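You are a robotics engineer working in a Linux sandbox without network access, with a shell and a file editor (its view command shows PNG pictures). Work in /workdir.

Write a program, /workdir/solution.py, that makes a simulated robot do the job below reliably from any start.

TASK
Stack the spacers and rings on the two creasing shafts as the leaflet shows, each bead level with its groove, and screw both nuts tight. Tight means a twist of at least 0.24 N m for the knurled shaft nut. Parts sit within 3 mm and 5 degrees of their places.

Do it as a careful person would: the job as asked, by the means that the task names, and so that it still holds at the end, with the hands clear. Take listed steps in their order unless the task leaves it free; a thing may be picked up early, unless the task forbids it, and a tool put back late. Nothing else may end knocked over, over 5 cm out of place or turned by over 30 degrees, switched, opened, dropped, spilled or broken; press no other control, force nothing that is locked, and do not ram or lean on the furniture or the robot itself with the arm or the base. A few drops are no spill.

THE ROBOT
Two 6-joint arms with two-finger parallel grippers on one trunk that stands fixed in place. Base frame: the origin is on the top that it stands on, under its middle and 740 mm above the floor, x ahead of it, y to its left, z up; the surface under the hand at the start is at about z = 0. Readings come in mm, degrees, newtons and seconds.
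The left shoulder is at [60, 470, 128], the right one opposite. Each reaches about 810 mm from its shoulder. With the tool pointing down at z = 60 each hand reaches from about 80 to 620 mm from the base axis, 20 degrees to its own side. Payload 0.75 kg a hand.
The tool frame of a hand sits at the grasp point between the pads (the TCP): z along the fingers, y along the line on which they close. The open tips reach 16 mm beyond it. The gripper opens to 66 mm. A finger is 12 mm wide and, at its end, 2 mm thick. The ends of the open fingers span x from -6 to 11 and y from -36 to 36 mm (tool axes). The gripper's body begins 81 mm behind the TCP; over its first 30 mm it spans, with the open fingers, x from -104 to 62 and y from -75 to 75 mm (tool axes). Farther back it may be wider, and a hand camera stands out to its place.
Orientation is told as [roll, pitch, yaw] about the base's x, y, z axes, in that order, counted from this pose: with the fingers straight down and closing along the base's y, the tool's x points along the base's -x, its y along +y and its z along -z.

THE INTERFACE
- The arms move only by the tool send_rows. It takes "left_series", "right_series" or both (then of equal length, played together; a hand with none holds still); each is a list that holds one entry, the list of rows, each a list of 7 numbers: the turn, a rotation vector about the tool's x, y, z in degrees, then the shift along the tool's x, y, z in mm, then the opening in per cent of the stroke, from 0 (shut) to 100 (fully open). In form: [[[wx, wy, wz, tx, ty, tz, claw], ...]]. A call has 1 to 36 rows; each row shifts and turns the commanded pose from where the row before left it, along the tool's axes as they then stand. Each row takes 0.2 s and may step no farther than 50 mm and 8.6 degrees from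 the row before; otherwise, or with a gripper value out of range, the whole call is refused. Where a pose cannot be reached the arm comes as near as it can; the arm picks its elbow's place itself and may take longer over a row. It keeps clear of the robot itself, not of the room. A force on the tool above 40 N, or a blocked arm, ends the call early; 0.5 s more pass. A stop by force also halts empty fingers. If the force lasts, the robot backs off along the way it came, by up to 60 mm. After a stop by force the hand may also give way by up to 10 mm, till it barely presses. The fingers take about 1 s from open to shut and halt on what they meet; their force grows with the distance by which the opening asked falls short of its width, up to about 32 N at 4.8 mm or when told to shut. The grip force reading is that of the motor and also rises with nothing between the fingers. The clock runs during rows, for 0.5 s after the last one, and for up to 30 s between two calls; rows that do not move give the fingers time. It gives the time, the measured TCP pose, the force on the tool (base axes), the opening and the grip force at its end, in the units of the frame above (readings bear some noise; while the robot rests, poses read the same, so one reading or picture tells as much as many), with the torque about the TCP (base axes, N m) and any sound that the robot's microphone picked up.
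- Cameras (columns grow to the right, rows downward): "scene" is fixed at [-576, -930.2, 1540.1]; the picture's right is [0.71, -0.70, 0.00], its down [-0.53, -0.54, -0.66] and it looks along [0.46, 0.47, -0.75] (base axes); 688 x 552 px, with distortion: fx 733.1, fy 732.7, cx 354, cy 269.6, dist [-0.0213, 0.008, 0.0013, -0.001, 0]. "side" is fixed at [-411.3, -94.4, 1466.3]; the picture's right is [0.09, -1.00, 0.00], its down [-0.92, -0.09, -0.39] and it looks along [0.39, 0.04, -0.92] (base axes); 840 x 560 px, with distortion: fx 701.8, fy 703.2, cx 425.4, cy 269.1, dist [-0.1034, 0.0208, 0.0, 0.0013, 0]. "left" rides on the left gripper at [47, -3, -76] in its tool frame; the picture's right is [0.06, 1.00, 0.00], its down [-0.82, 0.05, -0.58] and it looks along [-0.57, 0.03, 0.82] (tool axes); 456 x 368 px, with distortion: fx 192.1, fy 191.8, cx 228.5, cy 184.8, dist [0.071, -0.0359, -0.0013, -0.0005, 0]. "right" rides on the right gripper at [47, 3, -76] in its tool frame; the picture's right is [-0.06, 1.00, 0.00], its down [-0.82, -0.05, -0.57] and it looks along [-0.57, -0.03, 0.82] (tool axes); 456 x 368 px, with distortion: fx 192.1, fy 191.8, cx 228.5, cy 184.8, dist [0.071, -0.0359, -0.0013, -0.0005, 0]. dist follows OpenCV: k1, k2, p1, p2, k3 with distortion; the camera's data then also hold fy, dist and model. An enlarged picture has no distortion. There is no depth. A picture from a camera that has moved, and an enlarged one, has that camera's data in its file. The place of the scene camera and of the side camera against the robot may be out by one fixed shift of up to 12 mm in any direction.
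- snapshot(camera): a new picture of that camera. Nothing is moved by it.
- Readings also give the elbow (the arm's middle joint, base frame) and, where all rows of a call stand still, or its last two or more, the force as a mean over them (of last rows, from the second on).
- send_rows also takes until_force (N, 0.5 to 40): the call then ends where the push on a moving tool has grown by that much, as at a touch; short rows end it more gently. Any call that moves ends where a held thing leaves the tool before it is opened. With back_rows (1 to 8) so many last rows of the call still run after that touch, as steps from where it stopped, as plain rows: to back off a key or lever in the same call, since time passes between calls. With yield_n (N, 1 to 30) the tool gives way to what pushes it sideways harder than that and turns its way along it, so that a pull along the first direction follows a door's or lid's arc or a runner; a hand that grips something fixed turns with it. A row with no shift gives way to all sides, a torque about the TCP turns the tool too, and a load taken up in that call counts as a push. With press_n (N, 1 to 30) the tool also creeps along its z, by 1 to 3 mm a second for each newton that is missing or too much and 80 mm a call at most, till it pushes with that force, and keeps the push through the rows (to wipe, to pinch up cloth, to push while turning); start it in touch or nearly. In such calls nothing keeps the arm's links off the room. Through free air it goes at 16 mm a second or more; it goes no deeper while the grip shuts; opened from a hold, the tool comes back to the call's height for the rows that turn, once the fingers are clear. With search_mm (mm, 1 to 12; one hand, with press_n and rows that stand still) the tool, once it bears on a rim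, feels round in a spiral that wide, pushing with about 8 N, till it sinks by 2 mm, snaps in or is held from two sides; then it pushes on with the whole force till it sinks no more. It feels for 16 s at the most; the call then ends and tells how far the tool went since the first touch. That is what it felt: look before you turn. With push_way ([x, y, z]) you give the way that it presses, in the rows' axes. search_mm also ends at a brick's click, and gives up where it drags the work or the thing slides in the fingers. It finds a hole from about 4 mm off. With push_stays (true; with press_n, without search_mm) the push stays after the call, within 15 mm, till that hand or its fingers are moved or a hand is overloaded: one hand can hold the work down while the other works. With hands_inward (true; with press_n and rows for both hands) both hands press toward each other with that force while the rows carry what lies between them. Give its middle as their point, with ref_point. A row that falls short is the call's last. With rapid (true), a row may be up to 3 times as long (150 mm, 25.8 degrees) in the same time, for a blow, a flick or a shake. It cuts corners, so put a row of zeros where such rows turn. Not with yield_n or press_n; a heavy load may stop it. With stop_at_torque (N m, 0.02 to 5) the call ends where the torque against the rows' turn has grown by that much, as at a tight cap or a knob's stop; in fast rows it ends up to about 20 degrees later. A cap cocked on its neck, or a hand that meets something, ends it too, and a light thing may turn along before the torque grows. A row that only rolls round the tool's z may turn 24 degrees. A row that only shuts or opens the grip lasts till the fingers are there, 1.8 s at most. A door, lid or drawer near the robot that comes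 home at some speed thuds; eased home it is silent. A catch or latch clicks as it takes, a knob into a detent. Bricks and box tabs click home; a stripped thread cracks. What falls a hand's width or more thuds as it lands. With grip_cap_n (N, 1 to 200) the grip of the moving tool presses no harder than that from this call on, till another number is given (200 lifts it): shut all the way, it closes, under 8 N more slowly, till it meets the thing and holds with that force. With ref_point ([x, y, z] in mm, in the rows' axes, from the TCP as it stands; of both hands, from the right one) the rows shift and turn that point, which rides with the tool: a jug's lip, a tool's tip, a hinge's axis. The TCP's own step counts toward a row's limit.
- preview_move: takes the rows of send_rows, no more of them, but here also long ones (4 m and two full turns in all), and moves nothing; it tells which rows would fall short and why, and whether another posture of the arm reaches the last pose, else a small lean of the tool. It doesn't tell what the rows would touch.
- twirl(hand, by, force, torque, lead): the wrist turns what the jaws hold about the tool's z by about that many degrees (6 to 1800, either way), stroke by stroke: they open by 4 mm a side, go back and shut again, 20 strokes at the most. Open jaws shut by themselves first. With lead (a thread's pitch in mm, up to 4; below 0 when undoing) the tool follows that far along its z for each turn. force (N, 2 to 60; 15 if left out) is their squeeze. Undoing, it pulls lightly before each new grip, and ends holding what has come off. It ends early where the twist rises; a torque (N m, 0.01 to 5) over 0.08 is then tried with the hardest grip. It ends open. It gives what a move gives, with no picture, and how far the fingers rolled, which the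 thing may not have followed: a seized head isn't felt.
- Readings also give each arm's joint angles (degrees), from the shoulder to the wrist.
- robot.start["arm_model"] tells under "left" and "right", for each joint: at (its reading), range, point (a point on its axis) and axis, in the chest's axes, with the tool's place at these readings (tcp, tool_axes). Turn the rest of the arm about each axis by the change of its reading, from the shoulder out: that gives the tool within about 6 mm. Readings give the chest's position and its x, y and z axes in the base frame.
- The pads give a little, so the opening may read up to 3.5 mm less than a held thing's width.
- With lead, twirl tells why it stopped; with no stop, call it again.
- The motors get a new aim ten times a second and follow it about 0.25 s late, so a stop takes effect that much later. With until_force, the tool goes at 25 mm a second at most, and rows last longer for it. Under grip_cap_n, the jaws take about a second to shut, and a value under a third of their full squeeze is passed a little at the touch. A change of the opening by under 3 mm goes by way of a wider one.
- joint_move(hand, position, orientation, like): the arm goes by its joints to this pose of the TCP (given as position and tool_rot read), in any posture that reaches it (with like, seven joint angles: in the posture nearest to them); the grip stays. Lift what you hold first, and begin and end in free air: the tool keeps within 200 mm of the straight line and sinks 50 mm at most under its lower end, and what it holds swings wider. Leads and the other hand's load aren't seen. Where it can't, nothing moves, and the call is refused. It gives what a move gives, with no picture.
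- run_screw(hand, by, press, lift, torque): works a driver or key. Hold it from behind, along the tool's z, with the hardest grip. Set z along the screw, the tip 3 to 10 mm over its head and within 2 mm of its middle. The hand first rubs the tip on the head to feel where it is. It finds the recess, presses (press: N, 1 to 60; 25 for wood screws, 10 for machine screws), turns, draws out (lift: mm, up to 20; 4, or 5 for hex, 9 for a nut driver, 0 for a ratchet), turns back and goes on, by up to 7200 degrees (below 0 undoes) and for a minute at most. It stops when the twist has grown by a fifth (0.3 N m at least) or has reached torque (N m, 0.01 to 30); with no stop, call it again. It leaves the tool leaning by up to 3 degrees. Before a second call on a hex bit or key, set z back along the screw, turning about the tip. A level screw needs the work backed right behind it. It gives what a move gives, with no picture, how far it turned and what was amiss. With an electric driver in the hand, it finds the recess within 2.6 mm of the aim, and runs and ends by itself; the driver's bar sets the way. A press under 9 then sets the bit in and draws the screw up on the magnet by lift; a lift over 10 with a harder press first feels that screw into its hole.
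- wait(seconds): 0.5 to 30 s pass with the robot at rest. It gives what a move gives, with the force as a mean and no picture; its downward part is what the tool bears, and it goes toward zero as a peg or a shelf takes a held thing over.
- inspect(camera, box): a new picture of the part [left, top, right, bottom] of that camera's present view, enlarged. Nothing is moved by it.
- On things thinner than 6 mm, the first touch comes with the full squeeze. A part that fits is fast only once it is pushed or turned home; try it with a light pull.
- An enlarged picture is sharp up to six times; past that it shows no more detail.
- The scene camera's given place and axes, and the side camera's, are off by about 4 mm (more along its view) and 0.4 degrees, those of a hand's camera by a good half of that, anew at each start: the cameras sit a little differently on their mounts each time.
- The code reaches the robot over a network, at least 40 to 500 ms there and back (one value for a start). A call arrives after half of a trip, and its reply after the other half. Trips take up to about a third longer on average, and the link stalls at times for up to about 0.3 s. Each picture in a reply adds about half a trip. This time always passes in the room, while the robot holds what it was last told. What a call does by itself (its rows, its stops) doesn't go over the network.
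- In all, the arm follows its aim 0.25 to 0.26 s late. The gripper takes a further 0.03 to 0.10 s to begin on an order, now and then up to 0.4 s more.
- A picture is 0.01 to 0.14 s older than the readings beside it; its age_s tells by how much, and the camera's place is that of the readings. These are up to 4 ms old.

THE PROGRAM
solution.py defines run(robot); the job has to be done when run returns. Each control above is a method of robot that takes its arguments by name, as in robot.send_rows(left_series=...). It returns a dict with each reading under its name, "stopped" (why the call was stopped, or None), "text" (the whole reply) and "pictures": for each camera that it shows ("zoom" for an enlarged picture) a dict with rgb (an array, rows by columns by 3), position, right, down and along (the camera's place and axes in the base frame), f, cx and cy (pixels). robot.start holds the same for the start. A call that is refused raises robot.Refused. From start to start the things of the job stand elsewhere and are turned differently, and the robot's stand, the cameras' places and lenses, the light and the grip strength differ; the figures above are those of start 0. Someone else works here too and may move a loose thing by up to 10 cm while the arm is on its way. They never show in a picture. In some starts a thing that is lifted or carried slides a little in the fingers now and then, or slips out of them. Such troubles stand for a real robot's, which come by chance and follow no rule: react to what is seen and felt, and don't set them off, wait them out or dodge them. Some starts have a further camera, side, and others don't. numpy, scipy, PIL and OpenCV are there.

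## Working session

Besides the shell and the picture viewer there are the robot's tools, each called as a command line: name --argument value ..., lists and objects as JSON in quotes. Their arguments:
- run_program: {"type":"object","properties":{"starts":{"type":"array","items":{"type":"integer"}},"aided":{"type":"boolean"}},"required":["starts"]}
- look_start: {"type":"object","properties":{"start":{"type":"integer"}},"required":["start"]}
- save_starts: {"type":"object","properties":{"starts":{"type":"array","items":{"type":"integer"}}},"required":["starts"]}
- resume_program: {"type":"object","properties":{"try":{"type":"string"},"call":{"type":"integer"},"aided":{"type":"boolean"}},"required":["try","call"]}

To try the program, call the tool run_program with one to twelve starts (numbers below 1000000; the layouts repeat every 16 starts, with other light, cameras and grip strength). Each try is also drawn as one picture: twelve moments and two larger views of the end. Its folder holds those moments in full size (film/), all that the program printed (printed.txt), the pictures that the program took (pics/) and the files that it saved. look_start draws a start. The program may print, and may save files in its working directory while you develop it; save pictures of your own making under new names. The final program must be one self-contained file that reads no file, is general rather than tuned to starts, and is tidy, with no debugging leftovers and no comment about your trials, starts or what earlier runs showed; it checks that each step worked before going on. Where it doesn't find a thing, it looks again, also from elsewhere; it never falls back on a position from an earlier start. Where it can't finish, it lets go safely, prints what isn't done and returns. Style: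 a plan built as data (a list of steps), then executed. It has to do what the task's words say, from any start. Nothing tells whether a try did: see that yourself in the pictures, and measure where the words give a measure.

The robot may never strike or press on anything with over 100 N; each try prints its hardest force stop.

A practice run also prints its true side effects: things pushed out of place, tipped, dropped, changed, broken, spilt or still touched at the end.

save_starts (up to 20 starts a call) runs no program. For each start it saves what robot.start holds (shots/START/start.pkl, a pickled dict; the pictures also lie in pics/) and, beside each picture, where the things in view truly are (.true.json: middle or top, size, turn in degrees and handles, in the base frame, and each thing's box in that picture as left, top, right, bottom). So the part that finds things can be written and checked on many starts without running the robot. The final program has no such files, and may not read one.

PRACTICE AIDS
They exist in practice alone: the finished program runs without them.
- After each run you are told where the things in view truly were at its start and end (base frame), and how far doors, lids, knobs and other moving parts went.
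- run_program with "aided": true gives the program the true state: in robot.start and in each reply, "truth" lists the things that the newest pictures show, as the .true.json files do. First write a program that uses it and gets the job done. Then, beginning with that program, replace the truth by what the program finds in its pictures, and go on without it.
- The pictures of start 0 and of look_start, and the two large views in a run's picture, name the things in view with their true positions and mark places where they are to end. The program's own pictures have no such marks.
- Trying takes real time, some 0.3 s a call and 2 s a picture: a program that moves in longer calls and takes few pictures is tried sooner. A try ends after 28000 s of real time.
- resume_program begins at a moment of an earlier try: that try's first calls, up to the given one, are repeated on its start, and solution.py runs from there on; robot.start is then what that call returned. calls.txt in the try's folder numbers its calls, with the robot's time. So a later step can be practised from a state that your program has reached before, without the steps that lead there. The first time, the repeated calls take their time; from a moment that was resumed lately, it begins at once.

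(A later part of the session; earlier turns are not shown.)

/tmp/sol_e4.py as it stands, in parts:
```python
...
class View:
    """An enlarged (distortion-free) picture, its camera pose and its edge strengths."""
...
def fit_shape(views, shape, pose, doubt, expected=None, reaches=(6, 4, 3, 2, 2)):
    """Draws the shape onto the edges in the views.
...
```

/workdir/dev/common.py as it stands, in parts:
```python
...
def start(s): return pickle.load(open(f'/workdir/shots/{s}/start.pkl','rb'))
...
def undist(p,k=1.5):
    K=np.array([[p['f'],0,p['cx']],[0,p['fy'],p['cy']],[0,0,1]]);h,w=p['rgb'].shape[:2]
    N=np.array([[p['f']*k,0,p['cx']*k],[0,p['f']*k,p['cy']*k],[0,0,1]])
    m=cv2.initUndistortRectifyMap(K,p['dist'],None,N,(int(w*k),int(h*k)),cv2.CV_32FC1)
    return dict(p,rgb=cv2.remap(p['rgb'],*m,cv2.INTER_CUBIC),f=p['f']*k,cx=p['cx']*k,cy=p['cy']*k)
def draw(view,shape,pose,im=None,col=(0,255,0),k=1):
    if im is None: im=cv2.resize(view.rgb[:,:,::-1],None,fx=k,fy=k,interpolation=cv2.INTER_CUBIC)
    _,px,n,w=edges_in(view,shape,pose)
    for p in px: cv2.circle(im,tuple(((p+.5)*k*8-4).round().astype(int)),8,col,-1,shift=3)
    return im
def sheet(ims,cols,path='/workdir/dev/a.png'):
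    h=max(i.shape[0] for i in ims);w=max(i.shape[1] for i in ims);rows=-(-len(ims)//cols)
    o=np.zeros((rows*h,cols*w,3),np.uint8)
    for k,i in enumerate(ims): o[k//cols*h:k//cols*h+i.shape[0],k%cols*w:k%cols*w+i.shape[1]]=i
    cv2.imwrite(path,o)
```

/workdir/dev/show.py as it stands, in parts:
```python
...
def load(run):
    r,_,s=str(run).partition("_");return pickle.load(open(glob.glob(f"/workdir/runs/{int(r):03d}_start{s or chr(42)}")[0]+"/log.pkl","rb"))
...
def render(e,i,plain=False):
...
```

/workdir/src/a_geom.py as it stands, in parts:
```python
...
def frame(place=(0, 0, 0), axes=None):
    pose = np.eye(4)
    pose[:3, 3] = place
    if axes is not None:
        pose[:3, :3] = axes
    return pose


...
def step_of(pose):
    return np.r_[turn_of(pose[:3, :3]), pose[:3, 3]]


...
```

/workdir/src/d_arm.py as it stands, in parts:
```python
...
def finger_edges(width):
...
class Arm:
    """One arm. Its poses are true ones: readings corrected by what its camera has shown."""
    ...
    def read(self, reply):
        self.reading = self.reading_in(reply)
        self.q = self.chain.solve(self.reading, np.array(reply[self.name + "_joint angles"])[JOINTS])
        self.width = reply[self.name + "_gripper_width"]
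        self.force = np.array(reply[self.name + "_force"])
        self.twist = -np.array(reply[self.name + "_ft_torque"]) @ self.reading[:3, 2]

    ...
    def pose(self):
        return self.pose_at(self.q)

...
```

```bash
cd /workdir; awk '($1>=141 && $1<=156) || ($1>=236 && $1<=250) || ($1>=336 && $1<=396)' runs/020_start2/trace.txt | cut -c1-170; echo; awk '($1>=54 && $1<=64) || ($1>=456 && $1<=465) || ($1>=590 && $1<=604)' runs/020_start13/trace.txt | cut -c1-170
```

```text
 142   #43 parts [('sil', 0.93, 63, 316), ('bra', 0.83, 138, 219), ('bra', 0.78, 167, 346)]
 142 pick brass bead ring ('left', 0, -73, -73)
 145     slide pick z 78.3 err [ 0.9 -5.3  4.8] [-0.1 -0.6  0. ] F [-0.2 -1.3  5. ] w 65.9
 146   #44 examine bra 0.74 100 [-0.2 -0.  -0.   0.4 -1.4 -0.8] z -1.7
 147     slide pick z 34.5 err [ 0.9  0.7 -1.3] [ 0.  -0.2 -0.2] F [-0.6 -1.4  5. ] w 65.9
 148   #45 examine bra 0.79 101 [ 0.  -0.1  0.  -0.3  1.1  1.6] z -0.1
 149     slide settle z 34.1 err [-0.5  0.3 -1.3] [-0.1  0.2  0.2] F [ 1.  -4.3 -4.1] w 65.9
 150     slide settle z 34.1 err [0.9 0.9 1.1] [-0.  -0.1  0.3] F [ 0.9 -6.8 -3.6] w 65.9
 151     slide settle z 34.1 err [ 0.6 -0.4 -0.4] [ 0.1 -0.2 -0.1] F [-0.3  3.4  3.5] w 65.9
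 152     slide pick z 21.1 err [-1.8 -0.8  2.5] [-0.1  0.1  0.6] F [ 0.3  3.6 25.6] w 65.9
 153     TEXT 202.1 stopped in row 1 (left hand): the force on the tool passed its limit at 40 N (the readings are from after the stop); the commanded pose is now the mea
 154     slide pick z 73.6 err [-1.   2.7 -2.7] [-0.   0.7 -0.5] F [  1.1   0.3 -10.3] w 51.1
 155   #46 check_load bra 0.83 94 [ 0.2  0.1  0.  -0.8 -2.1  0.3] z 47.5
 155 bring_over left bead -73.21797452053961
 156     slide rise z 219.1 err [-0.2  0.7  1.1] [-0.1  3.1  0.2] F [ 0.5 -0.8 -8.1] w 51.1
 236     slide settle z 60.4 err [-0.7  0.6 -0.1] [ 0.1  0.1 -0.2] F [-0.1  0.3  1.5] w 49.4
 237     slide pick z 40.5 err [ 0.3 -1.5 -0.6] [-0.2 -0.3  0.4] F [-0.5 -2.4  6. ] w 49.4
 238     slide settle z 37.5 err [ 0.1  0.5 -1.1] [-0.  -0.2  0.2] F [ 0.7 -0.5  5. ] w 49.4
 239     slide settle z 37.5 err [-0.   2.5 -0.7] [ 0.3  0.6 -0.2] F [ 0.2  7.  -0.2] w 49.4
 240     slide settle z 37.5 err [ 0.9 -0.1 -0.3] [-0.2  0.2 -0.2] F [ 0.3  2.8 -3.1] w 49.4
 242     TEXT 310.3 stopped in row 6 (left hand): the held thing left the tool; the commanded pose is now the measured one
 242     slide pick z 87.1 err [-0.8  1.8 -0.1] [-0.1 -0.3  0.1] F [ 0.4 -5.1 -1.6] w 0.1
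 242 TROUBLE stopped in row 6 (left hand): the held thing left the tool; the commanded pose is now the measured one
 242 let_go
 242 release left
 244     slide rise z 208.2 err [-0.9  0.9 -1.1] [-0.3 11.7  0.1] F [ 0.1  3.8 -5.5] w 50.5
 245 stack silver spacer bead
 245 look_over left [ 63.9 319.8   0. ]
 247   #66 parts [('sil', 0.87, 64, 317), ('bra', 0.83, 167, 347)]
 247 pick silver spacer ('left', -24, -88, -13)
 250     slide pick z 76.3 err [-1.1  2.  -0.7] [ 0.3  0.8 -0.1] F [-0.2 -1.1  5.5] w 50.5
 336   #84 sight_fixture - 0.7 370 [ 0.   0.2  0.  -0.7 -0.4 -0.1] z -0.1
 337   #85 level_of pur 0.87 92 [ 0.1 -0.   0.  -0.4 -0.3  1. ] z 72.7
 337 stack brass bead ring bead
 337 look_over left [167.4 347.   -0.4]
 340   #86 parts [('ora', 0.95, 260, 208), ('bra', 0.7, 164, 347)]
 340 pick brass bead ring ('left', -12, -5, -73)
 342 TROUBLE the hand cannot come down on the brass bead ring this way
 342 let_go
 344 stack brass bead ring bead
 344 look_over left [164.2 347.   -0.3]
 346   #87 parts [('ora', 0.95, 261, 208), ('bra', 0.7, 166, 346)]
 346 pick brass bead ring ('left', -12, -79, -73)
 349     slide pick z 77.6 err [-0.2 -0.9 -3.4] [2.9 5.  1.1] F [ 1.8 -0.6  5.1] w 66.0
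 350   #88 examine bra 0.8 82 [-0.1 -0.   0.  -1.7  1.6 -1.1] z -1.7
 351     slide pick z 33.5 err [-2.7  2.9 -1.5] [0.4 1.  0.1] F [ 0.3 -1.1  5.1] w 66.0
 352   #89 examine bra 0.75 91 [-0.3 -0.   0.   0.2 -0.5  0.9] z -0.7
 353     slide settle z 32.4 err [-0.3  1.9 -1.3] [-0.   0.4 -0.2] F [-0.7  1.6 -0.1] w 66.0
 354     slide settle z 32.4 err [-0.2  0.9  0.4] [0.  0.1 0.1] F [ 0.   0.6 -7.7] w 66.0
 355     slide pick z 20.5 err [ 2.2 -1.9  3.8] [-0.  -0.4  0.4] F [-1.6  0.8 17.7] w 66.0
 357     TEXT 451.8 stopped in row 6 (left hand): the held thing left the tool; the commanded pose is now the measured one
 357     slide pick z 74.5 err [-1.7  0.9 -2.5] [ 2.4  4.3 -0. ] F [ 0.5 -0.3 -0.3] w 0.2
 357 TROUBLE stopped in row 6 (left hand): the held thing left the tool; the commanded pose is now the measured one
 357 let_go
 357 release left
 359     slide rise z 209.3 err [-0.5  0.4  0.7] [ 7.1 14.   1.6] F [-5.   5.3 -5.4] w 65.8
 360 stack brass bead ring bead
 360 look_over left [162.  349.8   0. ]
 362   #90 parts [('ora', 0.95, 259, 208), ('bra', 0.63, 162, 347)]
 362 pick brass bead ring ('left', -24, -50, -118)
 365     slide pick z 76.8 err [-0.5 -0.3 -0.7] [0.1 0.6 0. ] F [ 0.7 -1.6  4.2] w 65.8
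 366   #91 examine bra 0.66 80 [0.  0.  0.  0.3 2.9 1.7] z 2.1
 367     slide pick z 35.5 err [1.4 0.5 0.3] [ 0.  -0.2 -0.4] F [-1.1 -1.1  4.4] w 65.8
 368   #92 examine bra 0.69 80 [-0.1 -0.2  0.  -1.1  1.   1.3] z 3.4
 369     slide settle z 34.8 err [-0.6 -0.6 -0.1] [-0.2 -0.1  0.2] F [ 2.3 -1.7  5.1] w 65.8
 370     slide pick z 23.8 err [-0.3  0.9  0.4] [-0.  -0.  -0.2] F [0.  0.5 8. ] w 65.7
 371     slide settle z 20.8 err [-0.3  0.8  3.2] [ 0.  -0.1  0.1] F [-2.1  1.7 25.6] w 65.4
 372     TEXT 469.3 stopped in row 1 (left hand): the force on the tool passed its limit at 40 N (the readings are from after the stop); the commanded pose is now the mea
 373     slide pick z 74.4 err [-1.6  1.4 -1.6] [0.2 0.1 0.1] F [ 0.2 -1.3 -8.2] w 50.7
 374   #93 check_load bra 0.67 73 [ 0.2 -2.6 -0.   0.1 -1.9 -1.4] z 50.7
 374 bring_over left bead -118.21797452053961
 374 TROUBLE the pose is out of reach
 374 let_go
 374 put_down left [190. 330.   0.] -47.12109639666146
 375     slide rise z 217.7 err [-1.4  0.8  1.6] [-0.1  8.8  0.1] F [-0.9  0.2 -8.6] w 50.7
 377     slide put_down z 35.7 err [ 4.6 -3.2  1.6] [-0.  -0.6 -0.4] F [ 0.8 -1.7  3.1] w 50.7
 378     slide lower z 22.2 err [2.5 0.1 3. ] [-0.  -0.2 -0.1] F [ 5.4 -2.9 21.3] w 50.7
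 378 release left
 380     slide rise z 207.8 err [-3.3  3.4 -3.4] [0.  0.3 0.2] F [ 1.3  0.  -6. ] w 65.6
 381 stack brass bead ring bead
 381 look_over left [190. 330.   0.]
 383   #94 parts [('ora', 0.95, 260, 207), ('bra', 0.8, 194, 327)]
 383 pick brass bead ring ('left', 0, -47, -73)
 386     slide pick z 79.2 err [-0.3  1.7  1.2] [ 0.2  7.9 -0.5] F [ 6.8 -4.9  0.5] w 65.6
 387   #95 examine bra 0.77 98 [ 0.1  0.   0.   1.  -0.2 -0.2] z -0.2
 388     slide pick z 36.0 err [-1.6 -1.6 -2. ] [-0.   0.2  0.1] F [ 0.9 -1.7  4.7] w 65.6
 389   #96 examine bra 0.75 101 [ 0.   0.   0.   0.3 -0.3  1.1] z 0.8
 390     slide settle z 35.1 err [-0.6 -0.   0.2] [-0.  -0.1  0.1] F [ 5.4 -5.6 -3.4] w 65.6
 391     slide pick z 22.1 err [-0.7  1.7  2. ] [0.  0.2 0.2] F [-8.4  3.8 27.6] w 65.6
 392     TEXT 494.9 stopped in row 1 (left hand): the force on the tool passed its limit at 40 N (the readings are from after the stop); the commanded pose is now the mea
 393     slide pick z 74.5 err [-0.   3.4 -2.5] [-0.4  7.2 -0.3] F [-2.5  1.1 -6.9] w 50.7
 394   #97 check_load bra 0.79 95 [-0.2 -0.1  0.   0.2 -2.2 -0.3] z 48.8
 394 bring_over left bead -73.21797452053961
 395     slide rise z 218.9 err [ 1.1  2.2 -1. ] [-0.1 15.2  0.1] F [-2.3  1.5 -8.4] w 50.7

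  55     slide pick z 76.4 err [0.8 0.3 1. ] [-0.1  0.1  0. ] F [-0.3  1.7  5.1] w 50.2
  56   #25 examine blu 0.95 82 [ 0.   0.   0.  -2.1 -0.6 -0.9] z -0.9
  57     slide pick z 32.5 err [-0.2 -0.9 -1. ] [-0.2  0.1 -0. ] F [0.  1.5 5.1] w 50.2
  58   #26 examine blu 0.81 82 [ 0.  -0.  -0.  -0.5  0.3 -0.8] z -1.7
  59     slide settle z 29.7 err [0.4 0.1 0.3] [-0.  -0.2  0.2] F [ 0.7 -0.5  3.2] w 50.2
  60     slide pick z 18.7 err [-0.3 -0.1  3.4] [ 0.  -0.1 -0.6] F [ 3.5 -3.3 29.9] w 50.1
  61     TEXT 110.2 stopped in row 1 (right hand): the force on the tool passed its limit at 40 N (the readings are from after the stop); the commanded pose is now the me
  62     slide pick z 71.9 err [-1.6 -2.3 -0.6] [-0.1  0.2  0.2] F [ 1.2  0.2 -8.1] w 32.3
  63   #27 check_load blu 0.89 73 [-0.7 -8.5 -0.   2.5  3.6  0.5] z 47.9
  63 bring_over right bead -23.374413910669432
  64     slide rise z 219.1 err [-1.  -1.  -0.4] [ 0.1  9.6 -0.3] F [-0.1 -0.9 -6.3] w 32.3
 456     slide pick z 79.6 err [-3.   2.9  0.2] [-0.3 -0.1 -0.2] F [-0.9  1.3  4.4] w 52.1
 457   #125 examine knu 0.65 106 [-0.  -0.1  0.  -4.   3.1  1.7] z 1.6
 458     slide pick z 39.2 err [ 0.2  1.2 -0.1] [ 0.1 -0.1  0.2] F [0.8 2.2 5.1] w 52.1
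 459   #126 examine knu 0.66 106 [ 0.1  0.1  0.  -0.4 -0.8  1.7] z 3.2
 460     slide settle z 38.9 err [ 0.3  0.1 -1.1] [0.1 0.1 0.1] F [-3.   8.1 -3.5] w 52.1
 461     slide pick z 26.0 err [-0.2 -1.2  1. ] [-0.  -0.3  0.1] F [0.1 2.3 5. ] w 52.1
 462     slide settle z 23.0 err [-0.4 -1.   2.7] [-0.1 -0.2 -0.3] F [  7.  -13.6  25.3] w 51.6
 463     TEXT 690.1 stopped in row 1 (right hand): the force on the tool passed its limit at 40 N (the readings are from after the stop); the commanded pose is now the me
 464     slide pick z 75.6 err [ 3.8 -1.9 -2.5] [-0.   0.5  0.6] F [-0.3  1.4 -8.4] w 35.2
 465   #127 check_load knu 0.61 95 [-0.2 -2.3 -0.   1.9  3.4 -2. ] z 48.7
 465 bring_over right bead 81.62558608933057
 591     slide pick z 80.1 err [-2.8 -0.   1.1] [ 0.3 -0.1  0. ] F [-0.9 -0.9  5.2] w 52.4
 592   #148 examine knu 0.65 108 [-0.   0.2 -0.  -2.3 -2.  -1. ] z -0.4
 593     slide pick z 37.1 err [ 0.5 -0.5  0.4] [-0.   0.1  0.2] F [-1.  -1.3  5.1] w 52.4
 594   #149 examine knu 0.61 108 [-0.1  0.2 -0.  -0.4 -0.2  0.2] z -0.1
 595     slide settle z 35.3 err [ 0.8 -0.2  0.3] [-0.1  0.1 -0.1] F [-0.9 -1.5  4.9] w 52.4
 596     slide pick z 23.3 err [ 0.7  0.1 -1.1] [-0.1  0.1 -0.5] F [-0.4 -2.1  5.4] w 52.4
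 597     slide settle z 20.3 err [ 0.8 -0.1  0.7] [-0.1 -0.2 -0.3] F [ 0.9 -1.7  5.6] w 52.4
 598     slide settle z 20.3 err [-0.   0.3 -0.5] [0.3 0.2 0.4] F [0.1 7.6 2.2] w 52.4
 600     slide pick z 70.0 err [ 0.4  2.  -2.9] [-0.   0.4  0. ] F [ 0.2 -1.2 -8.2] w 0.5
 600 TROUBLE the knurled nut is not in the fingers
 600 let_go
 600 release left
 602     slide rise z 211.2 err [0.4 1.  4.2] [-0.3 -0.7 -0.3] F [ 0.2 -2.1 -6.1] w 52.2
 603 stack knurled nut groove
 603 look_over left [  8.1 103.5   0. ]
```

```bash
cd /workdir; cat > dev/t12.py <<'EOF'
import re,glob,numpy as np,sys
for d in sorted(sum((glob.glob(f'/workdir/runs/{int(a):03d}_*') for a in sys.argv[1:]),[])):
    L=open(d+'/trace.txt').read().split('\n');out=[];cur=None
    for l in L:
        m=re.search(r'^ *\d+ pick (\w+) .*\(\'(\w)\w+\', (-?\d+)',l)
        if m: cur=dict(n=m[1][:3],a=m[2],lean=m[3],s=[])
        if cur is None: continue
        m=re.search(r'examine .* z (\S+)',l)
        if m: cur['z']=float(m[1])
        m=re.search(r'slide (\w+) z (\S+) err \[(.*?)\].* F \[(.*?)\]',l)
        if m: cur['s'].append((float(m[2])+float(m[3].split()[2]),float(m[4].split()[2])))
        if 'check_load' in l or 'TROUBLE' in l:
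            if len(cur['s'])>3 and cur['n'] not in('sil','pur'):
                z,F=cur['s'][-2];out.append(f"{cur['a']}{cur['n']}{cur['lean']}:{z:.0f}/{cur['z']:.0f}"+(f"!{F:.0f}" if F>9 else ''))
            cur=None
    print(d[-10:],' '.join(sorted(out)))
    print('   ',[re.sub(r' +',' ',l[4:]).replace('array','') for l in L if l[4:].startswith(' [(array')])
EOF
python3 dev/t12.py 20; cd dev; python3 - <<'EOF'
from show import *
A=load('20_2');B=load('20_13')
sheet([render(A[i],i) for i in (45,46,97)]+[render(B[i],i) for i in (26,27,127)],3)
EOF
```

```text
020_start1 lblu0:19/1 lbra-12:17/-1 lbra0:20/1 lgre34:20/1 lknu0:19/0 lora0:20/1 lora0:21/1 rbla0:16/-1 rbla0:18/-1 rgre0:18/1 rknu0:17/-1 rred12:18/0
    [' [(([ 0.3, -0. , -0.2, -0.1, -0.7, 2.2]), ([ 8.1, -3.9, -1.1]), ([ 0.3, -0. , -0.1, -1.2, -1.2, 1.1]))]', ' [(([-0. , 0.5, -0.5, -2.3, -1.2, -2.2]), ([-2.9, -1.1, -1.5]), ([-0.4, 0. , 0.1, 2.6, 1.1, -2.3]))]']
20_start13 lbra-24:19/2 lbra0:18/1 lknu24:20/-0 lknu24:20/-0 lora0:19/0 lred24:19/-0 rbla0:21/-2!17 rbla0:22/-1!23 rblu-24:22/-2!30 rgre0:20/-2!20 rknu12:26/3!25
    [' [(([-0.7, 0.1, 0.1, 0.6, 0.9, 0.7]), ([0.8, 1.4, 0.4]), ([ 0.1, 0.1, 0. , 3.1, -0.2, -2.7]))]', ' [(([ 0.4, -0.3, 0.9, -1.1, 2.5, 1.7]), ([13.8, 2.8, 5. ]), ([-0.2, 0.1, -0.1, -0.7, 0.2, 5.5]))]']
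20_start14 lred24:21/1 rblu12:20/1
    [' [(([-0. , 0.1, 0.3, -1.1, -1.9, 0.1]), ([-11.8, -0.7, -0.2]), ([ 0.2, 0.1, -0.2, 3.7, 0.4, -3.3]))]', ' [(([-0.3, -0.3, -0.2, 1.1, 0.2, -1.7]), ([-3.5, -0.8, -1.6]), ([ 0. , 0.1, -0.1, 1.8, -1.7, -2. ]))]']
020_start2 lbra-12:24/-1!18 lbra-24:24/3!26 lbra0:24/-0!26 lbra0:24/1!28 lknu12:25/-0!14 lora0:24/1!20 lred24:27/2!13 rbla0:18/-0 rbla0:19/-0 rblu24:20/0 rgre0:18/0 rknu12:19/0 rknu12:20/1
    [' [(([ 0.6, -0.4, 0.9, -2.4, -1.8, 2.8]), ([-0.5, -9.9, 8.6]), ([ 0.1, 0. , 0.1, -2.8, 1.1, 5.9]))]', ' [(([ 0.2, 0.2, -0.2, -1.9, 1.4, 0.5]), ([ 5. , -7.5, -1.3]), ([-0.1, -0. , -0.1, -0.6, -0.6, 0.5]))]']
020_start4 lbra0:18/-0 lbra0:18/-0 lred24:20/0 rblu24:26/3!20
    [' [(([-0.1, 0.3, 0.3, 0.6, 2.2, 3. ]), ([-3.6, -4.8, 0.8]), ([ 0.1, -0.1, 0. , -5.7, -0.4, 1.3]))]', ' [(([-0.8, -0.4, 1.3, 1.6, -1.1, 0.4]), ([-16.1, -3.7, 11.1]), ([-0.2, -0.1, 0.1, -3.1, 0.6, 6.9]))]']
020_start6 lbra0:16/-2 lbra0:17/-1 lknu0:16/-2 lora0:22/3 lred24:22/1 rbla0:17/-1 rbla0:17/-2 rblu-24:16/-1 rgre0:18/0 rknu0:17/-1
    [' [(([ 0. , -0.4, -0.3, 0.5, -0.8, 0.3]), ([ 2.8, -3.5, -0.4]), ([ 0.2, 0. , -0.2, 5. , 0.6, -2.5]))]', ' [(([-0.3, 0.1, -0.3, 0. , 0.5, -4.1]), ([ 1. , -5. , -1.8]), ([-0.2, -0. , 0.1, -1.4, -0.8, 0.2]))]']
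```

View /workdir/dev/a.png

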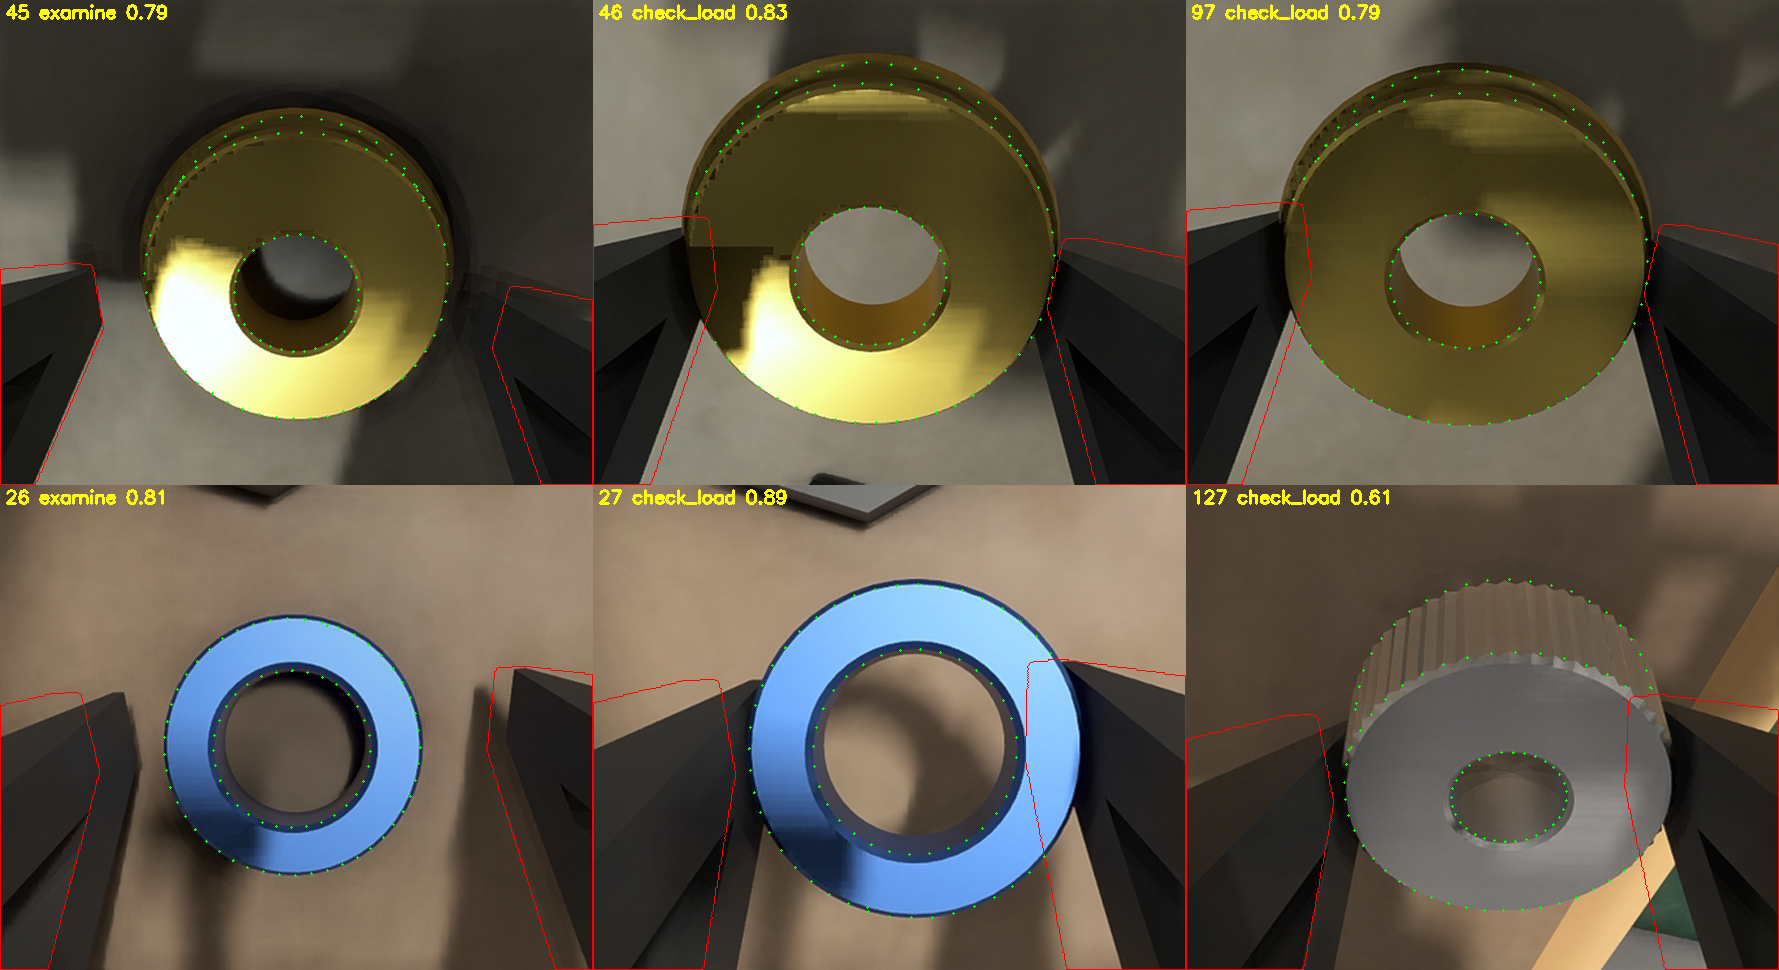

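```bash
cd /workdir; ls runs/020_start2/pics | head -30; ls runs/020_start2/pics | wc -l; head -16 runs/020_start2/calls.txt; cat runs/020_start2/pics/$(ls runs/020_start2/pics | grep json | sed -n 12p) | head -c 900
```

```text
000_left.json
000_left.png
000_right.json
000_right.png
000_scene.json
000_scene.png
000_side.json
000_side.png
003_zoom.json
003_zoom.png
004_zoom.json
004_zoom.png
006_zoom.json
006_zoom.png
007_zoom.json
007_zoom.png
009_zoom.json
009_zoom.png
012_zoom.json
012_zoom.png
014_zoom.json
014_zoom.png
015_zoom.json
015_zoom.png
017_zoom.json
017_zoom.png
020_zoom.json
020_zoom.png
023_zoom.json
023_zoom.png
406
1 2.0 s send_rows
2 3.3 s send_rows
3 3.4 s inspect
4 6.6 s inspect
5 7.5 s inspect
6 8.6 s inspect
7 10.4 s send_rows
8 10.5 s inspect
9 14.7 s send_rows
10 14.8 s inspect
11 16.7 s send_rows
12 16.7 s inspect
13 16.9 s inspect
14 19.7 s send_rows
15 19.8 s inspect
16 23.4 s send_rows
{"position": [133.2, 96.0, 307.9], "right": [0.7314, 0.6821, -0.0044], "down": [0.5584, -0.5951, 0.5779], "along": [0.3915, -0.4251, -0.8161], "f": 223.0, "cx": 221.1, "cy": 217.7, "age_s": 0.094}
```

```bash
cd /workdir/dev; cat > t13.py <<'EOF'
from common import *
import re
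def cal_views(d):
    S=pickle.load(open(d+'/state.pkl','rb'))[0]
    class F: start=S
    L=open(d+'/trace.txt').read().split('\n')
    marks=[int(l[:4]) for l in L if re.match(r' *\d+ (calibrate|survey)',l)][:3]
    out={}
    for k,n in enumerate(('left','right')):
        arm=Arm(F,n);V=[]
        for c in range(marks[k]+1,marks[k+1]+1):
            f=f'{d}/pics/{c:03d}_zoom'
            if os.path.exists(f+'.json'):
                j=json.load(open(f+'.json'));j['rgb']=cv2.imread(f+'.png')[:,:,::-1].copy();V.append(View(j,arm.mount))
        out[n]=V
    return out
if __name__=='__main__':
    ims=[]
    for s,n in((2,'left'),(13,'right'),(4,'right')):
        V=cal_views(f'/workdir/runs/020_start{s}')[n];v=V[0];sh=finger_edges(66)
        fit=fit_shape([v],sh,np.eye(4),(0.25,0.25,0.25,2,2,2),None,(12,8,5,3,2,2))
        print(s,n,len(V),[round(x.f) for x in V],fit.score,step_of(fit.pose))
        im=draw(v,sh,np.eye(4),None,(0,0,255),3);draw(v,sh,fit.pose,im,k=3);ims.append(im[450:,150:1250])
    sheet(ims,1)
EOF
python3 t13.py
```

```text
2 left 9 [2071, 178, 178, 178, 223, 198, 183, 178, 287] 0.0 [0. 0. 0. 0. 0. 0.]
13 right 7 [301, 206, 283, 178, 268, 205, 178] 0.3313980692840717 [-0.12 -0.03  0.08  2.04 -0.54  3.17]
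4 right 7 [284, 203, 262, 178, 258, 192, 178] 0.22630760825041268 [-0.05  0.05  0.02  0.1   2.08 -0.2 ]
```

View /workdir/dev/a.png

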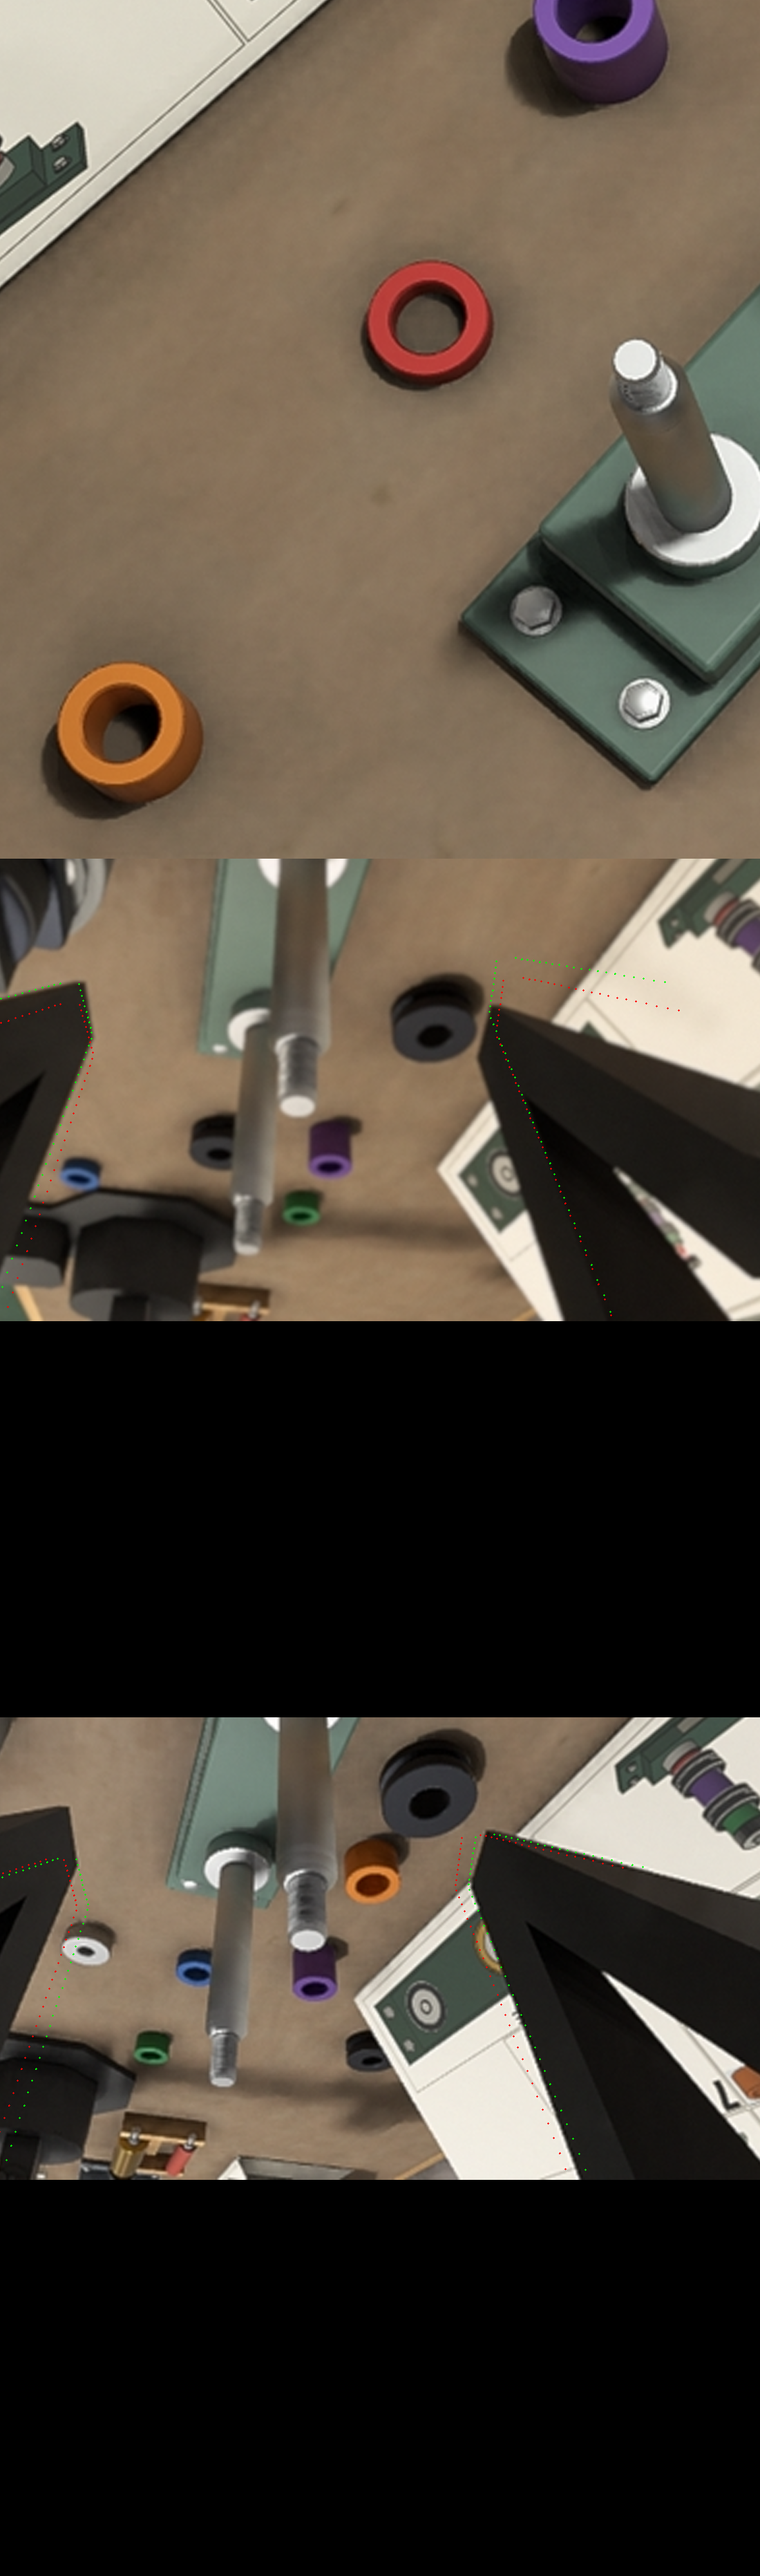

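```bash
cd /workdir/dev; python3 - <<'EOF'
s=open('t13.py').read()
s=s.replace("    out={}\n","    out={};calls=[int(l.split()[0]) for l in open(d+'/calls.txt') if 'inspect' in l];files=dict(zip(calls,sorted(glob.glob(d+'/pics/*_zoom.json'),key=lambda f:int(f.split('/')[-1].split('_')[0]))))\n")
s=s.replace("f=f'{d}/pics/{c:03d}_zoom'","f=files.get(c,'none.json')[:-5]").replace("im[450:,150:1250]","im[500:900,150:1250]")
open('t13.py','w').write(s)
EOF
python3 t13.py
```

```text
2 left 10 [178, 178, 178, 223, 198, 183, 178, 287, 200, 264] 0.935915971780717 [ 0.19  0.04 -0.02  0.25 -3.57  1.98]
13 right 9 [178, 268, 205, 178, 178, 202, 311, 195, 267] 0.5988029564002951 [ 0.16 -0.08  0.06  0.55 -0.05 -5.46]
4 right 9 [178, 258, 192, 178, 178, 201, 280, 200, 267] 0.8738717439777096 [ 0.19 -0.    0.07  0.69 -3.62 -0.81]
```

View /workdir/dev/a.png

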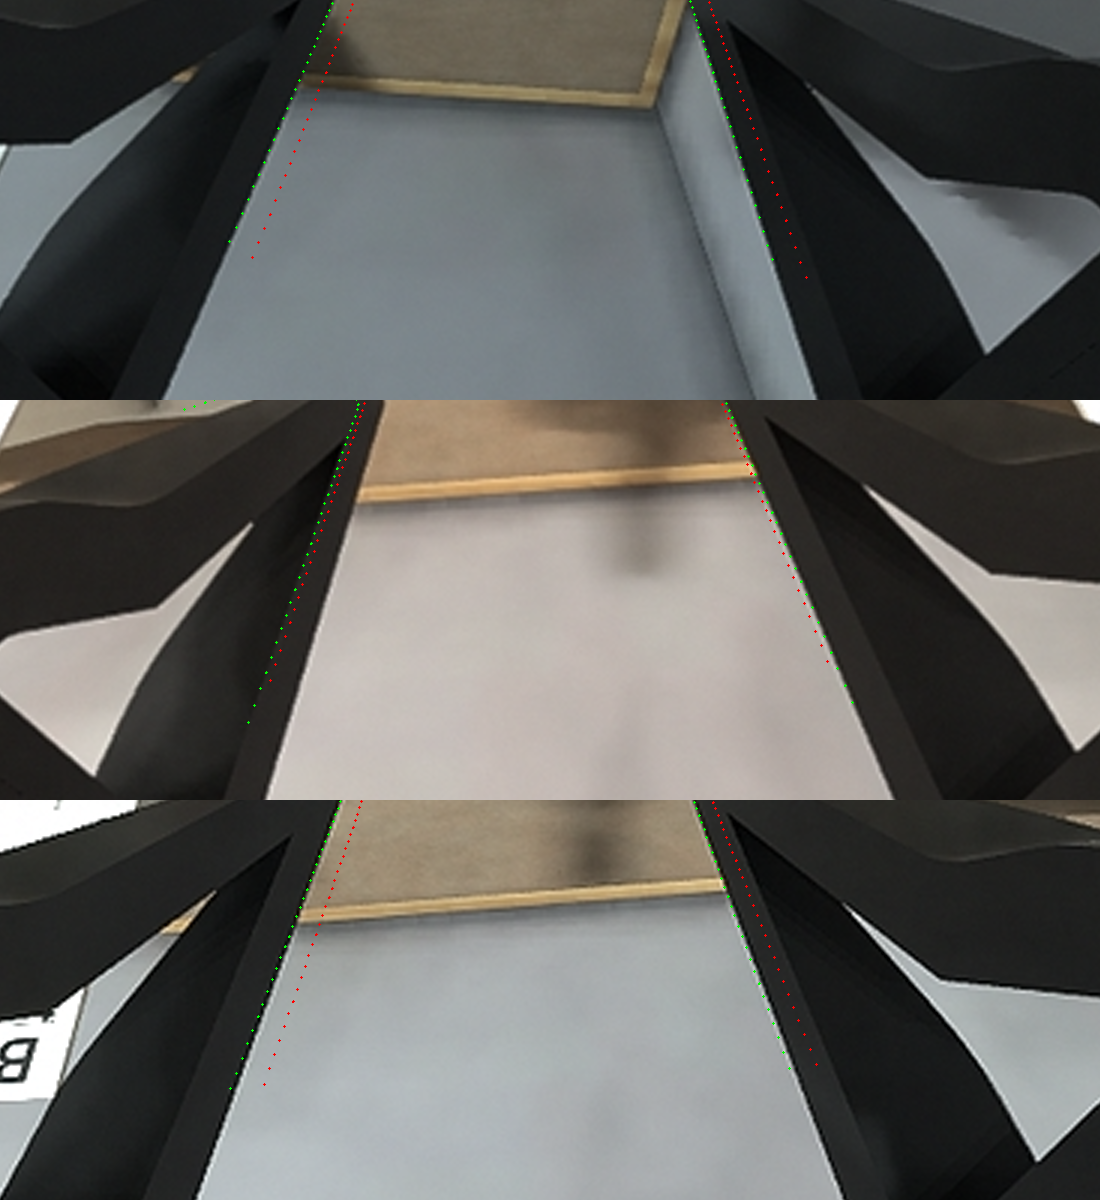

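```bash
cd /workdir/dev; cat > t14.py <<'EOF'
from t13 import *
def mount_fit(v,width=66):
    sh=finger_edges(width)
    fits=[fit_shape([v],sh,frame((x,y,z)),(0.25,0.25,0.25,2,2,2),np.eye(4),(8,5,3,2,2)) for x in(-3,3) for y in(-4,0,4) for z in(-3,3)]
    fits.sort(key=lambda f:-f.score)
    other=[f.score for f in fits if np.linalg.norm(f.pose[:3,3]-fits[0].pose[:3,3])>1]
    return fits[0],len(fits)-len(other),max(other,default=0)
for d in sorted(glob.glob('/workdir/runs/020_*')+glob.glob('/workdir/runs/015_*')):
    for n,V in cal_views(d).items():
        V=[v for v in V if v.f<215];t0=time.time()
        R=[mount_fit(v) for v in V];P=np.array([r[0].pose[:3,3] for r in R])
        print(d[-8:],n,P[0],'spread',np.abs(P-np.median(P,0)).max(0),[(round(float(r[0].score),2),r[1],round(float(r[2]),2)) for r in R[:3]],round((time.time()-t0)/len(V),2))
out=[]
for s in STARTS:
    class F: start=start(s)
    for n in('left','right'):
        arm=Arm(F,n);f,k,o=mount_fit(View(undist(F.start['pictures'][n],0.93),arm.mount));out.append((f.score,k,o,*f.pose[:3,3]))
out=np.array(out);print(np.percentile(out,[0,5,50,95,100],axis=0))
EOF
python3 t14.py
```

```text
5_start0 left [ 1.78  0.02 -1.63] spread [0.06 0.06 0.09] [(0.98, 5, 0.53), (0.96, 2, 0.38), (0.96, 2, 0.4)] 0.12
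5_start0 right [-0.08  2.87 -2.34] spread [0.07 0.09 0.2 ] [(0.94, 5, 0.47), (0.9, 3, 0.45), (0.9, 3, 0.5)] 0.1
5_start5 left [ 3.72  1.46 -0.86] spread [0.08 0.05 0.12] [(0.91, 3, 0.69), (0.95, 4, 0.35), (0.86, 4, 0.37)] 0.13
5_start5 right [-0.74  2.93 -1.76] spread [0.03 0.11 0.27] [(0.97, 6, 0.46), (0.85, 3, 0.56), (0.96, 3, 0.69)] 0.13
0_start1 left [ 1.28  1.25 -1.07] spread [0.11 0.04 0.13] [(0.92, 4, 0.69), (0.91, 2, 0.46), (0.88, 5, 0.39)] 0.13
0_start1 right [-2.67 -0.64  2.05] spread [0.02 0.04 0.2 ] [(0.96, 3, 0.65), (0.87, 3, 0.58), (0.87, 3, 0.37)] 0.13
_start13 left [-3.09  0.38  2.11] spread [0.18 0.09 0.44] [(0.94, 3, 0.4), (0.87, 2, 0.43), (0.76, 2, 0.56)] 0.13
_start13 right [-2.82  2.3   1.56] spread [0.05 0.06 0.18] [(0.97, 4, 0.59), (0.89, 3, 0.51), (0.93, 4, 0.55)] 0.13
_start14 left [-3.15 -0.18  2.77] spread [0.14 0.12 0.35] [(0.92, 2, 0.6), (0.86, 2, 0.64), (0.83, 2, 0.61)] 0.1
_start14 right [-1.86  1.55  2.18] spread [0.06 0.08 0.22] [(0.96, 3, 0.5), (0.9, 2, 0.56), (0.95, 2, 0.47)] 0.1
0_start2 left [ 0.25 -3.57  1.98] spread [0.05 0.02 0.16] [(0.94, 4, 0.6), (0.92, 3, 0.6), (0.97, 3, 0.63)] 0.11
0_start2 right [ 0.38  0.56 -0.51] spread [0.02 0.04 0.1 ] [(0.97, 5, 0.63), (0.91, 3, 0.58), (0.95, 3, 0.6)] 0.11
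0_start4 left [ 5.67  0.29 -1.33] spread [0.05 0.07 0.12] [(0.93, 3, 0.73), (0.93, 1, 0.52), (0.83, 2, 0.46)] 0.11
0_start4 right [ 0.69 -3.61 -0.81] spread [0.18 0.17 0.56] [(0.88, 3, 0.77), (0.84, 3, 0.6), (0.79, 3, 0.56)] 0.1
0_start6 left [-4.82 -0.4   2.37] spread [0.12 0.11 0.29] [(0.87, 2, 0.56), (0.92, 2, 0.62), (0.9, 2, 0.63)] 0.12
0_start6 right [ 1.    0.72 -0.47] spread [0.05 0.04 0.23] [(0.98, 5, 0.58), (0.86, 2, 0.52), (0.88, 3, 0.48)] 0.11
[[ 0.65  1.    0.38 -4.8  -4.05 -5.29]
 [ 0.87  2.    0.44 -3.66 -2.99 -3.17]
 [ 0.95  4.    0.61 -0.03 -0.27 -0.45]
 [ 0.98  6.    0.73  3.69  2.37  3.13]
 [ 0.98  6.    0.76  5.73  2.89  4.37]]
```

```bash
cd /workdir; awk '($1>=420 && $1<=430) || ($1>=484 && $1<=512)' runs/020_start1/trace.txt | cut -c1-170; awk '($1>=845 && $1<=856)' runs/020_start2/trace.txt | cut -c1-170; grep -h "held thing left\|not in the fingers" runs/01[0-9]*/trace.txt | cut -c1-150
```

```text
 420     slide settle z 44.8 err [-0.3  1.8 -0.7] [ 0.1  0.3 -0.3] F [-0.1 -2.9 -6.4] w 50.1
 421     slide settle z 44.8 err [-0.   0.  -0.8] [-0.  -0.1 -0.1] F [ 1.3 -3.3 -4.3] w 50.1
 422     slide pick z 22.8 err [ 0.  -1.7  0.8] [-0.1 -0.1 -0.1] F [ 1.6 -1.5  4.6] w 50.1
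 423     slide settle z 19.8 err [-0.5 -0.2  0.2] [ 0.2 -0.1  0. ] F [-0.3 -1.8  5.5] w 50.1
 425     slide pick z 69.2 err [ 0.   1.8 -2.3] [0.2 0.4 0.1] F [ 1.2 -1.7 -7. ] w 20.9
 425 TROUBLE the orange spacer is not in the fingers
 425 let_go
 425 release left
 427     slide rise z 210.9 err [-0.7  1.   4.8] [-0.3 -0.7 -0.1] F [ 0.1 -0.9 -7. ] w 50.1
 428 stack orange spacer bead
 428 look_over left [113.  161.3   0. ]
 430   #114 parts []
 430 survey
 484     slide pick z 43.4 err [ 0.5  0.4 -1.8] [ 0.2 -0.1  0.1] F [0.9 1.4 4.1] w 49.5
 485   #133 examine gre 0.83 107 [ 0.  -0.1 -0.  -0.3  0.1 -0.5] z 0.7
 486     slide pick z 21.9 err [-0.4 -0.   2. ] [ 0.3  0.2 -0. ] F [0.1 2.6 3.8] w 49.5
 487     slide settle z 18.9 err [-0.2  0.1 -0.4] [-0.1 -0.2 -0.1] F [0.  1.1 3.8] w 49.5
 489     slide pick z 67.5 err [ 0.1 -3.5 -4.6] [-0.8  0.1  0.4] F [-0.1  0.6 -7.5] w 32.3
 490   #134 check_load gre 0.88 81 [-0.3 -0.8 -0.   1.1  0.7  0.5] z 45.7
 490 bring_over right groove 73.27190540559565
 491     TEXT 682.0 heard: thud
 491     slide rise z 212.9 err [-0.3  0.6  0.5] [ 0.1 -0.1 -0. ] F [ 0.2  1.  -5.1] w 0.0
 492     TEXT 682.9 stopped in row 1 (right hand): the held thing left the tool; the commanded pose is now the measured one
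 492 TROUBLE stopped in row 1 (right hand): the held thing left the tool; the commanded pose is now the measured one
 492 let_go
 493 release right
 494 stack green spacer groove
 494 look_over right [107.1 -98.    0. ]
 496   #135 parts [('knu', 0.82, -18, -263)]
 496 survey
 498   #136 parts [('knu', 0.98, -18, -263), ('knu', 0.35, 343, -396)]
 499   #137 parts [('gre', 0.97, 122, 106)]
 500   #138 parts [('knu', 0.94, 314, 231)]
 501   #139 parts [('knu', 0.97, -17, -263)]
 502   #140 parts [('gre', 0.97, 122, 106)]
 503   #141 parts [('knu', 0.97, 314, 231)]
 503 look_over left [121.7 106.   -0. ]
 505   #142 parts [('gre', 0.94, 121, 107)]
 505 pick green spacer ('left', 34, -5, -76)
 508     slide pick z 78.8 err [ 0.1 -0.8  2. ] [ 0.2 -0.  -0.4] F [-1.3 -0.8  5.9] w 49.4
 509   #143 examine gre 0.83 110 [-0.2 -0.3  0.  -0.1 -2.2  0.7] z 0.8
 510     slide pick z 42.5 err [-0.1 -2.2  0.1] [ 0.4 -0.2  0.1] F [-1.9 -0.9  4.5] w 49.4
 511   #144 examine gre 0.75 110 [-0.1 -0.4 -0.  -0.1  0.2 -0. ] z 0.8
 512     slide settle z 40.5 err [ 0.1 -0.8 -0.1] [ 0.  -0.1  0.1] F [-0.9 -1.3  3.9] w 49.4
 845     slide pick z 23.1 err [0.5 1.  2.6] [ 0.2 -0.1  0.1] F [-0.4  2.8  4.5] w 51.6
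 846     slide settle z 20.1 err [-0.1 -1.3 -1.8] [0.  0.1 0.2] F [-0.6  2.1  5.3] w 51.6
 847     slide settle z 20.1 err [-0.1 -3.5 -2.1] [ 0.2  0.8 -0.1] F [ 0.3 -6.2 -1.3] w 51.6
 848     slide settle z 20.1 err [ 0.3 -0.6 -1.4] [0.2 0.1 0.1] F [-0.1 -4.  -2.3] w 51.6
 850     TEXT 1001.7 stopped in row 6 (right hand): the held thing left the tool; the commanded pose is now the measured one
 850     slide pick z 69.9 err [-1.3  0.3  0.1] [-0.6 -0.  -0.1] F [ 0.2 -0.2  0. ] w 0.0
 850 TROUBLE stopped in row 6 (right hand): the held thing left the tool; the commanded pose is now the measured one
 850 let_go
 851 release right
 853     slide rise z 211.4 err [-0.9 -0.5 -3.7] [ 0.1  0.4 -0.2] F [-0.2  0.7 -6.8] w 51.8
 853 stack knurled nut groove
 853 look_over right [ 30.9 -95.8   0. ]
 855   #167 parts [('knu', 0.93, 32, -93)]
 855 pick knurled nut ('right', 12, 79, 74)
  336     TEXT send_rows  [0.0, 1.0, 0.0], [0.0, 0.0, 1.0]] | stopped in row 8 (left hand): the held thing left the tool; the commanded pose is now th
  336     slide rise z 209.6 err [-2.  -1.3 -5.9] [-0.6 -0.2  0. ] F [ 0.1 -4.1  4.1] w 0.0 dq [ -7.5 -18.1] lag [-1.3 -0.4] sag [-1.3 -0.4] stopped i
  276     TEXT send_rows  arm so far: 97 n | stops so far: 3 | stopped in row 6 (right hand): the held thing left the tool; the commanded pose is now 
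  276     slide pick z 68.4 err [ 2.6 -2.  -3. ] [ 0.5  0.5 -0.3] F [0.4 2.9 0.5] w 0.0 stopped in row 6 (right hand): the held thing left the tool; t
  230     TEXT send_rows  [0.0, 1.0, 0.0], [0.0, 0.0, 1.0]] | stopped in row 6 (left hand): the held thing left the tool; the commanded pose is now th
  230     slide pick z 68.7 err [-0.4  2.2 -3.2] [-0.1  0.8  0.1] F [-0.1 -1.  -0.3] w 0.0 stopped in row 6 (left hand): the held thing left the tool;
  272     TEXT send_rows  [0.0, 1.0, 0.0], [0.0, 0.0, 1.0]] | stopped in row 6 (left hand): the held thing left the tool; the commanded pose is now th
  272     slide pick z 68.6 err [-1.8  2.4 -5.1] [ 0.1  1.  -0.2] F [-0.5 -1.1  0.1] w 0.3 stopped in row 6 (left hand): the held thing left the tool;
  348     TEXT send_rows [0.0, 1.0, 0.0], [0.0, 0.0, 1.0]] | stopped in row 7 (right hand): the held thing left the tool; the commanded pose is now th
  348     slide rise z 213.5 err [ -0.9  -0.1 -52.7] [-0.1 -1.1 -0.2] F [0.8 0.3 4. ] w 0.3 stopped in row 7 (right hand): the held thing left the too
  64 TROUBLE the blue spacer is not in the fingers
```

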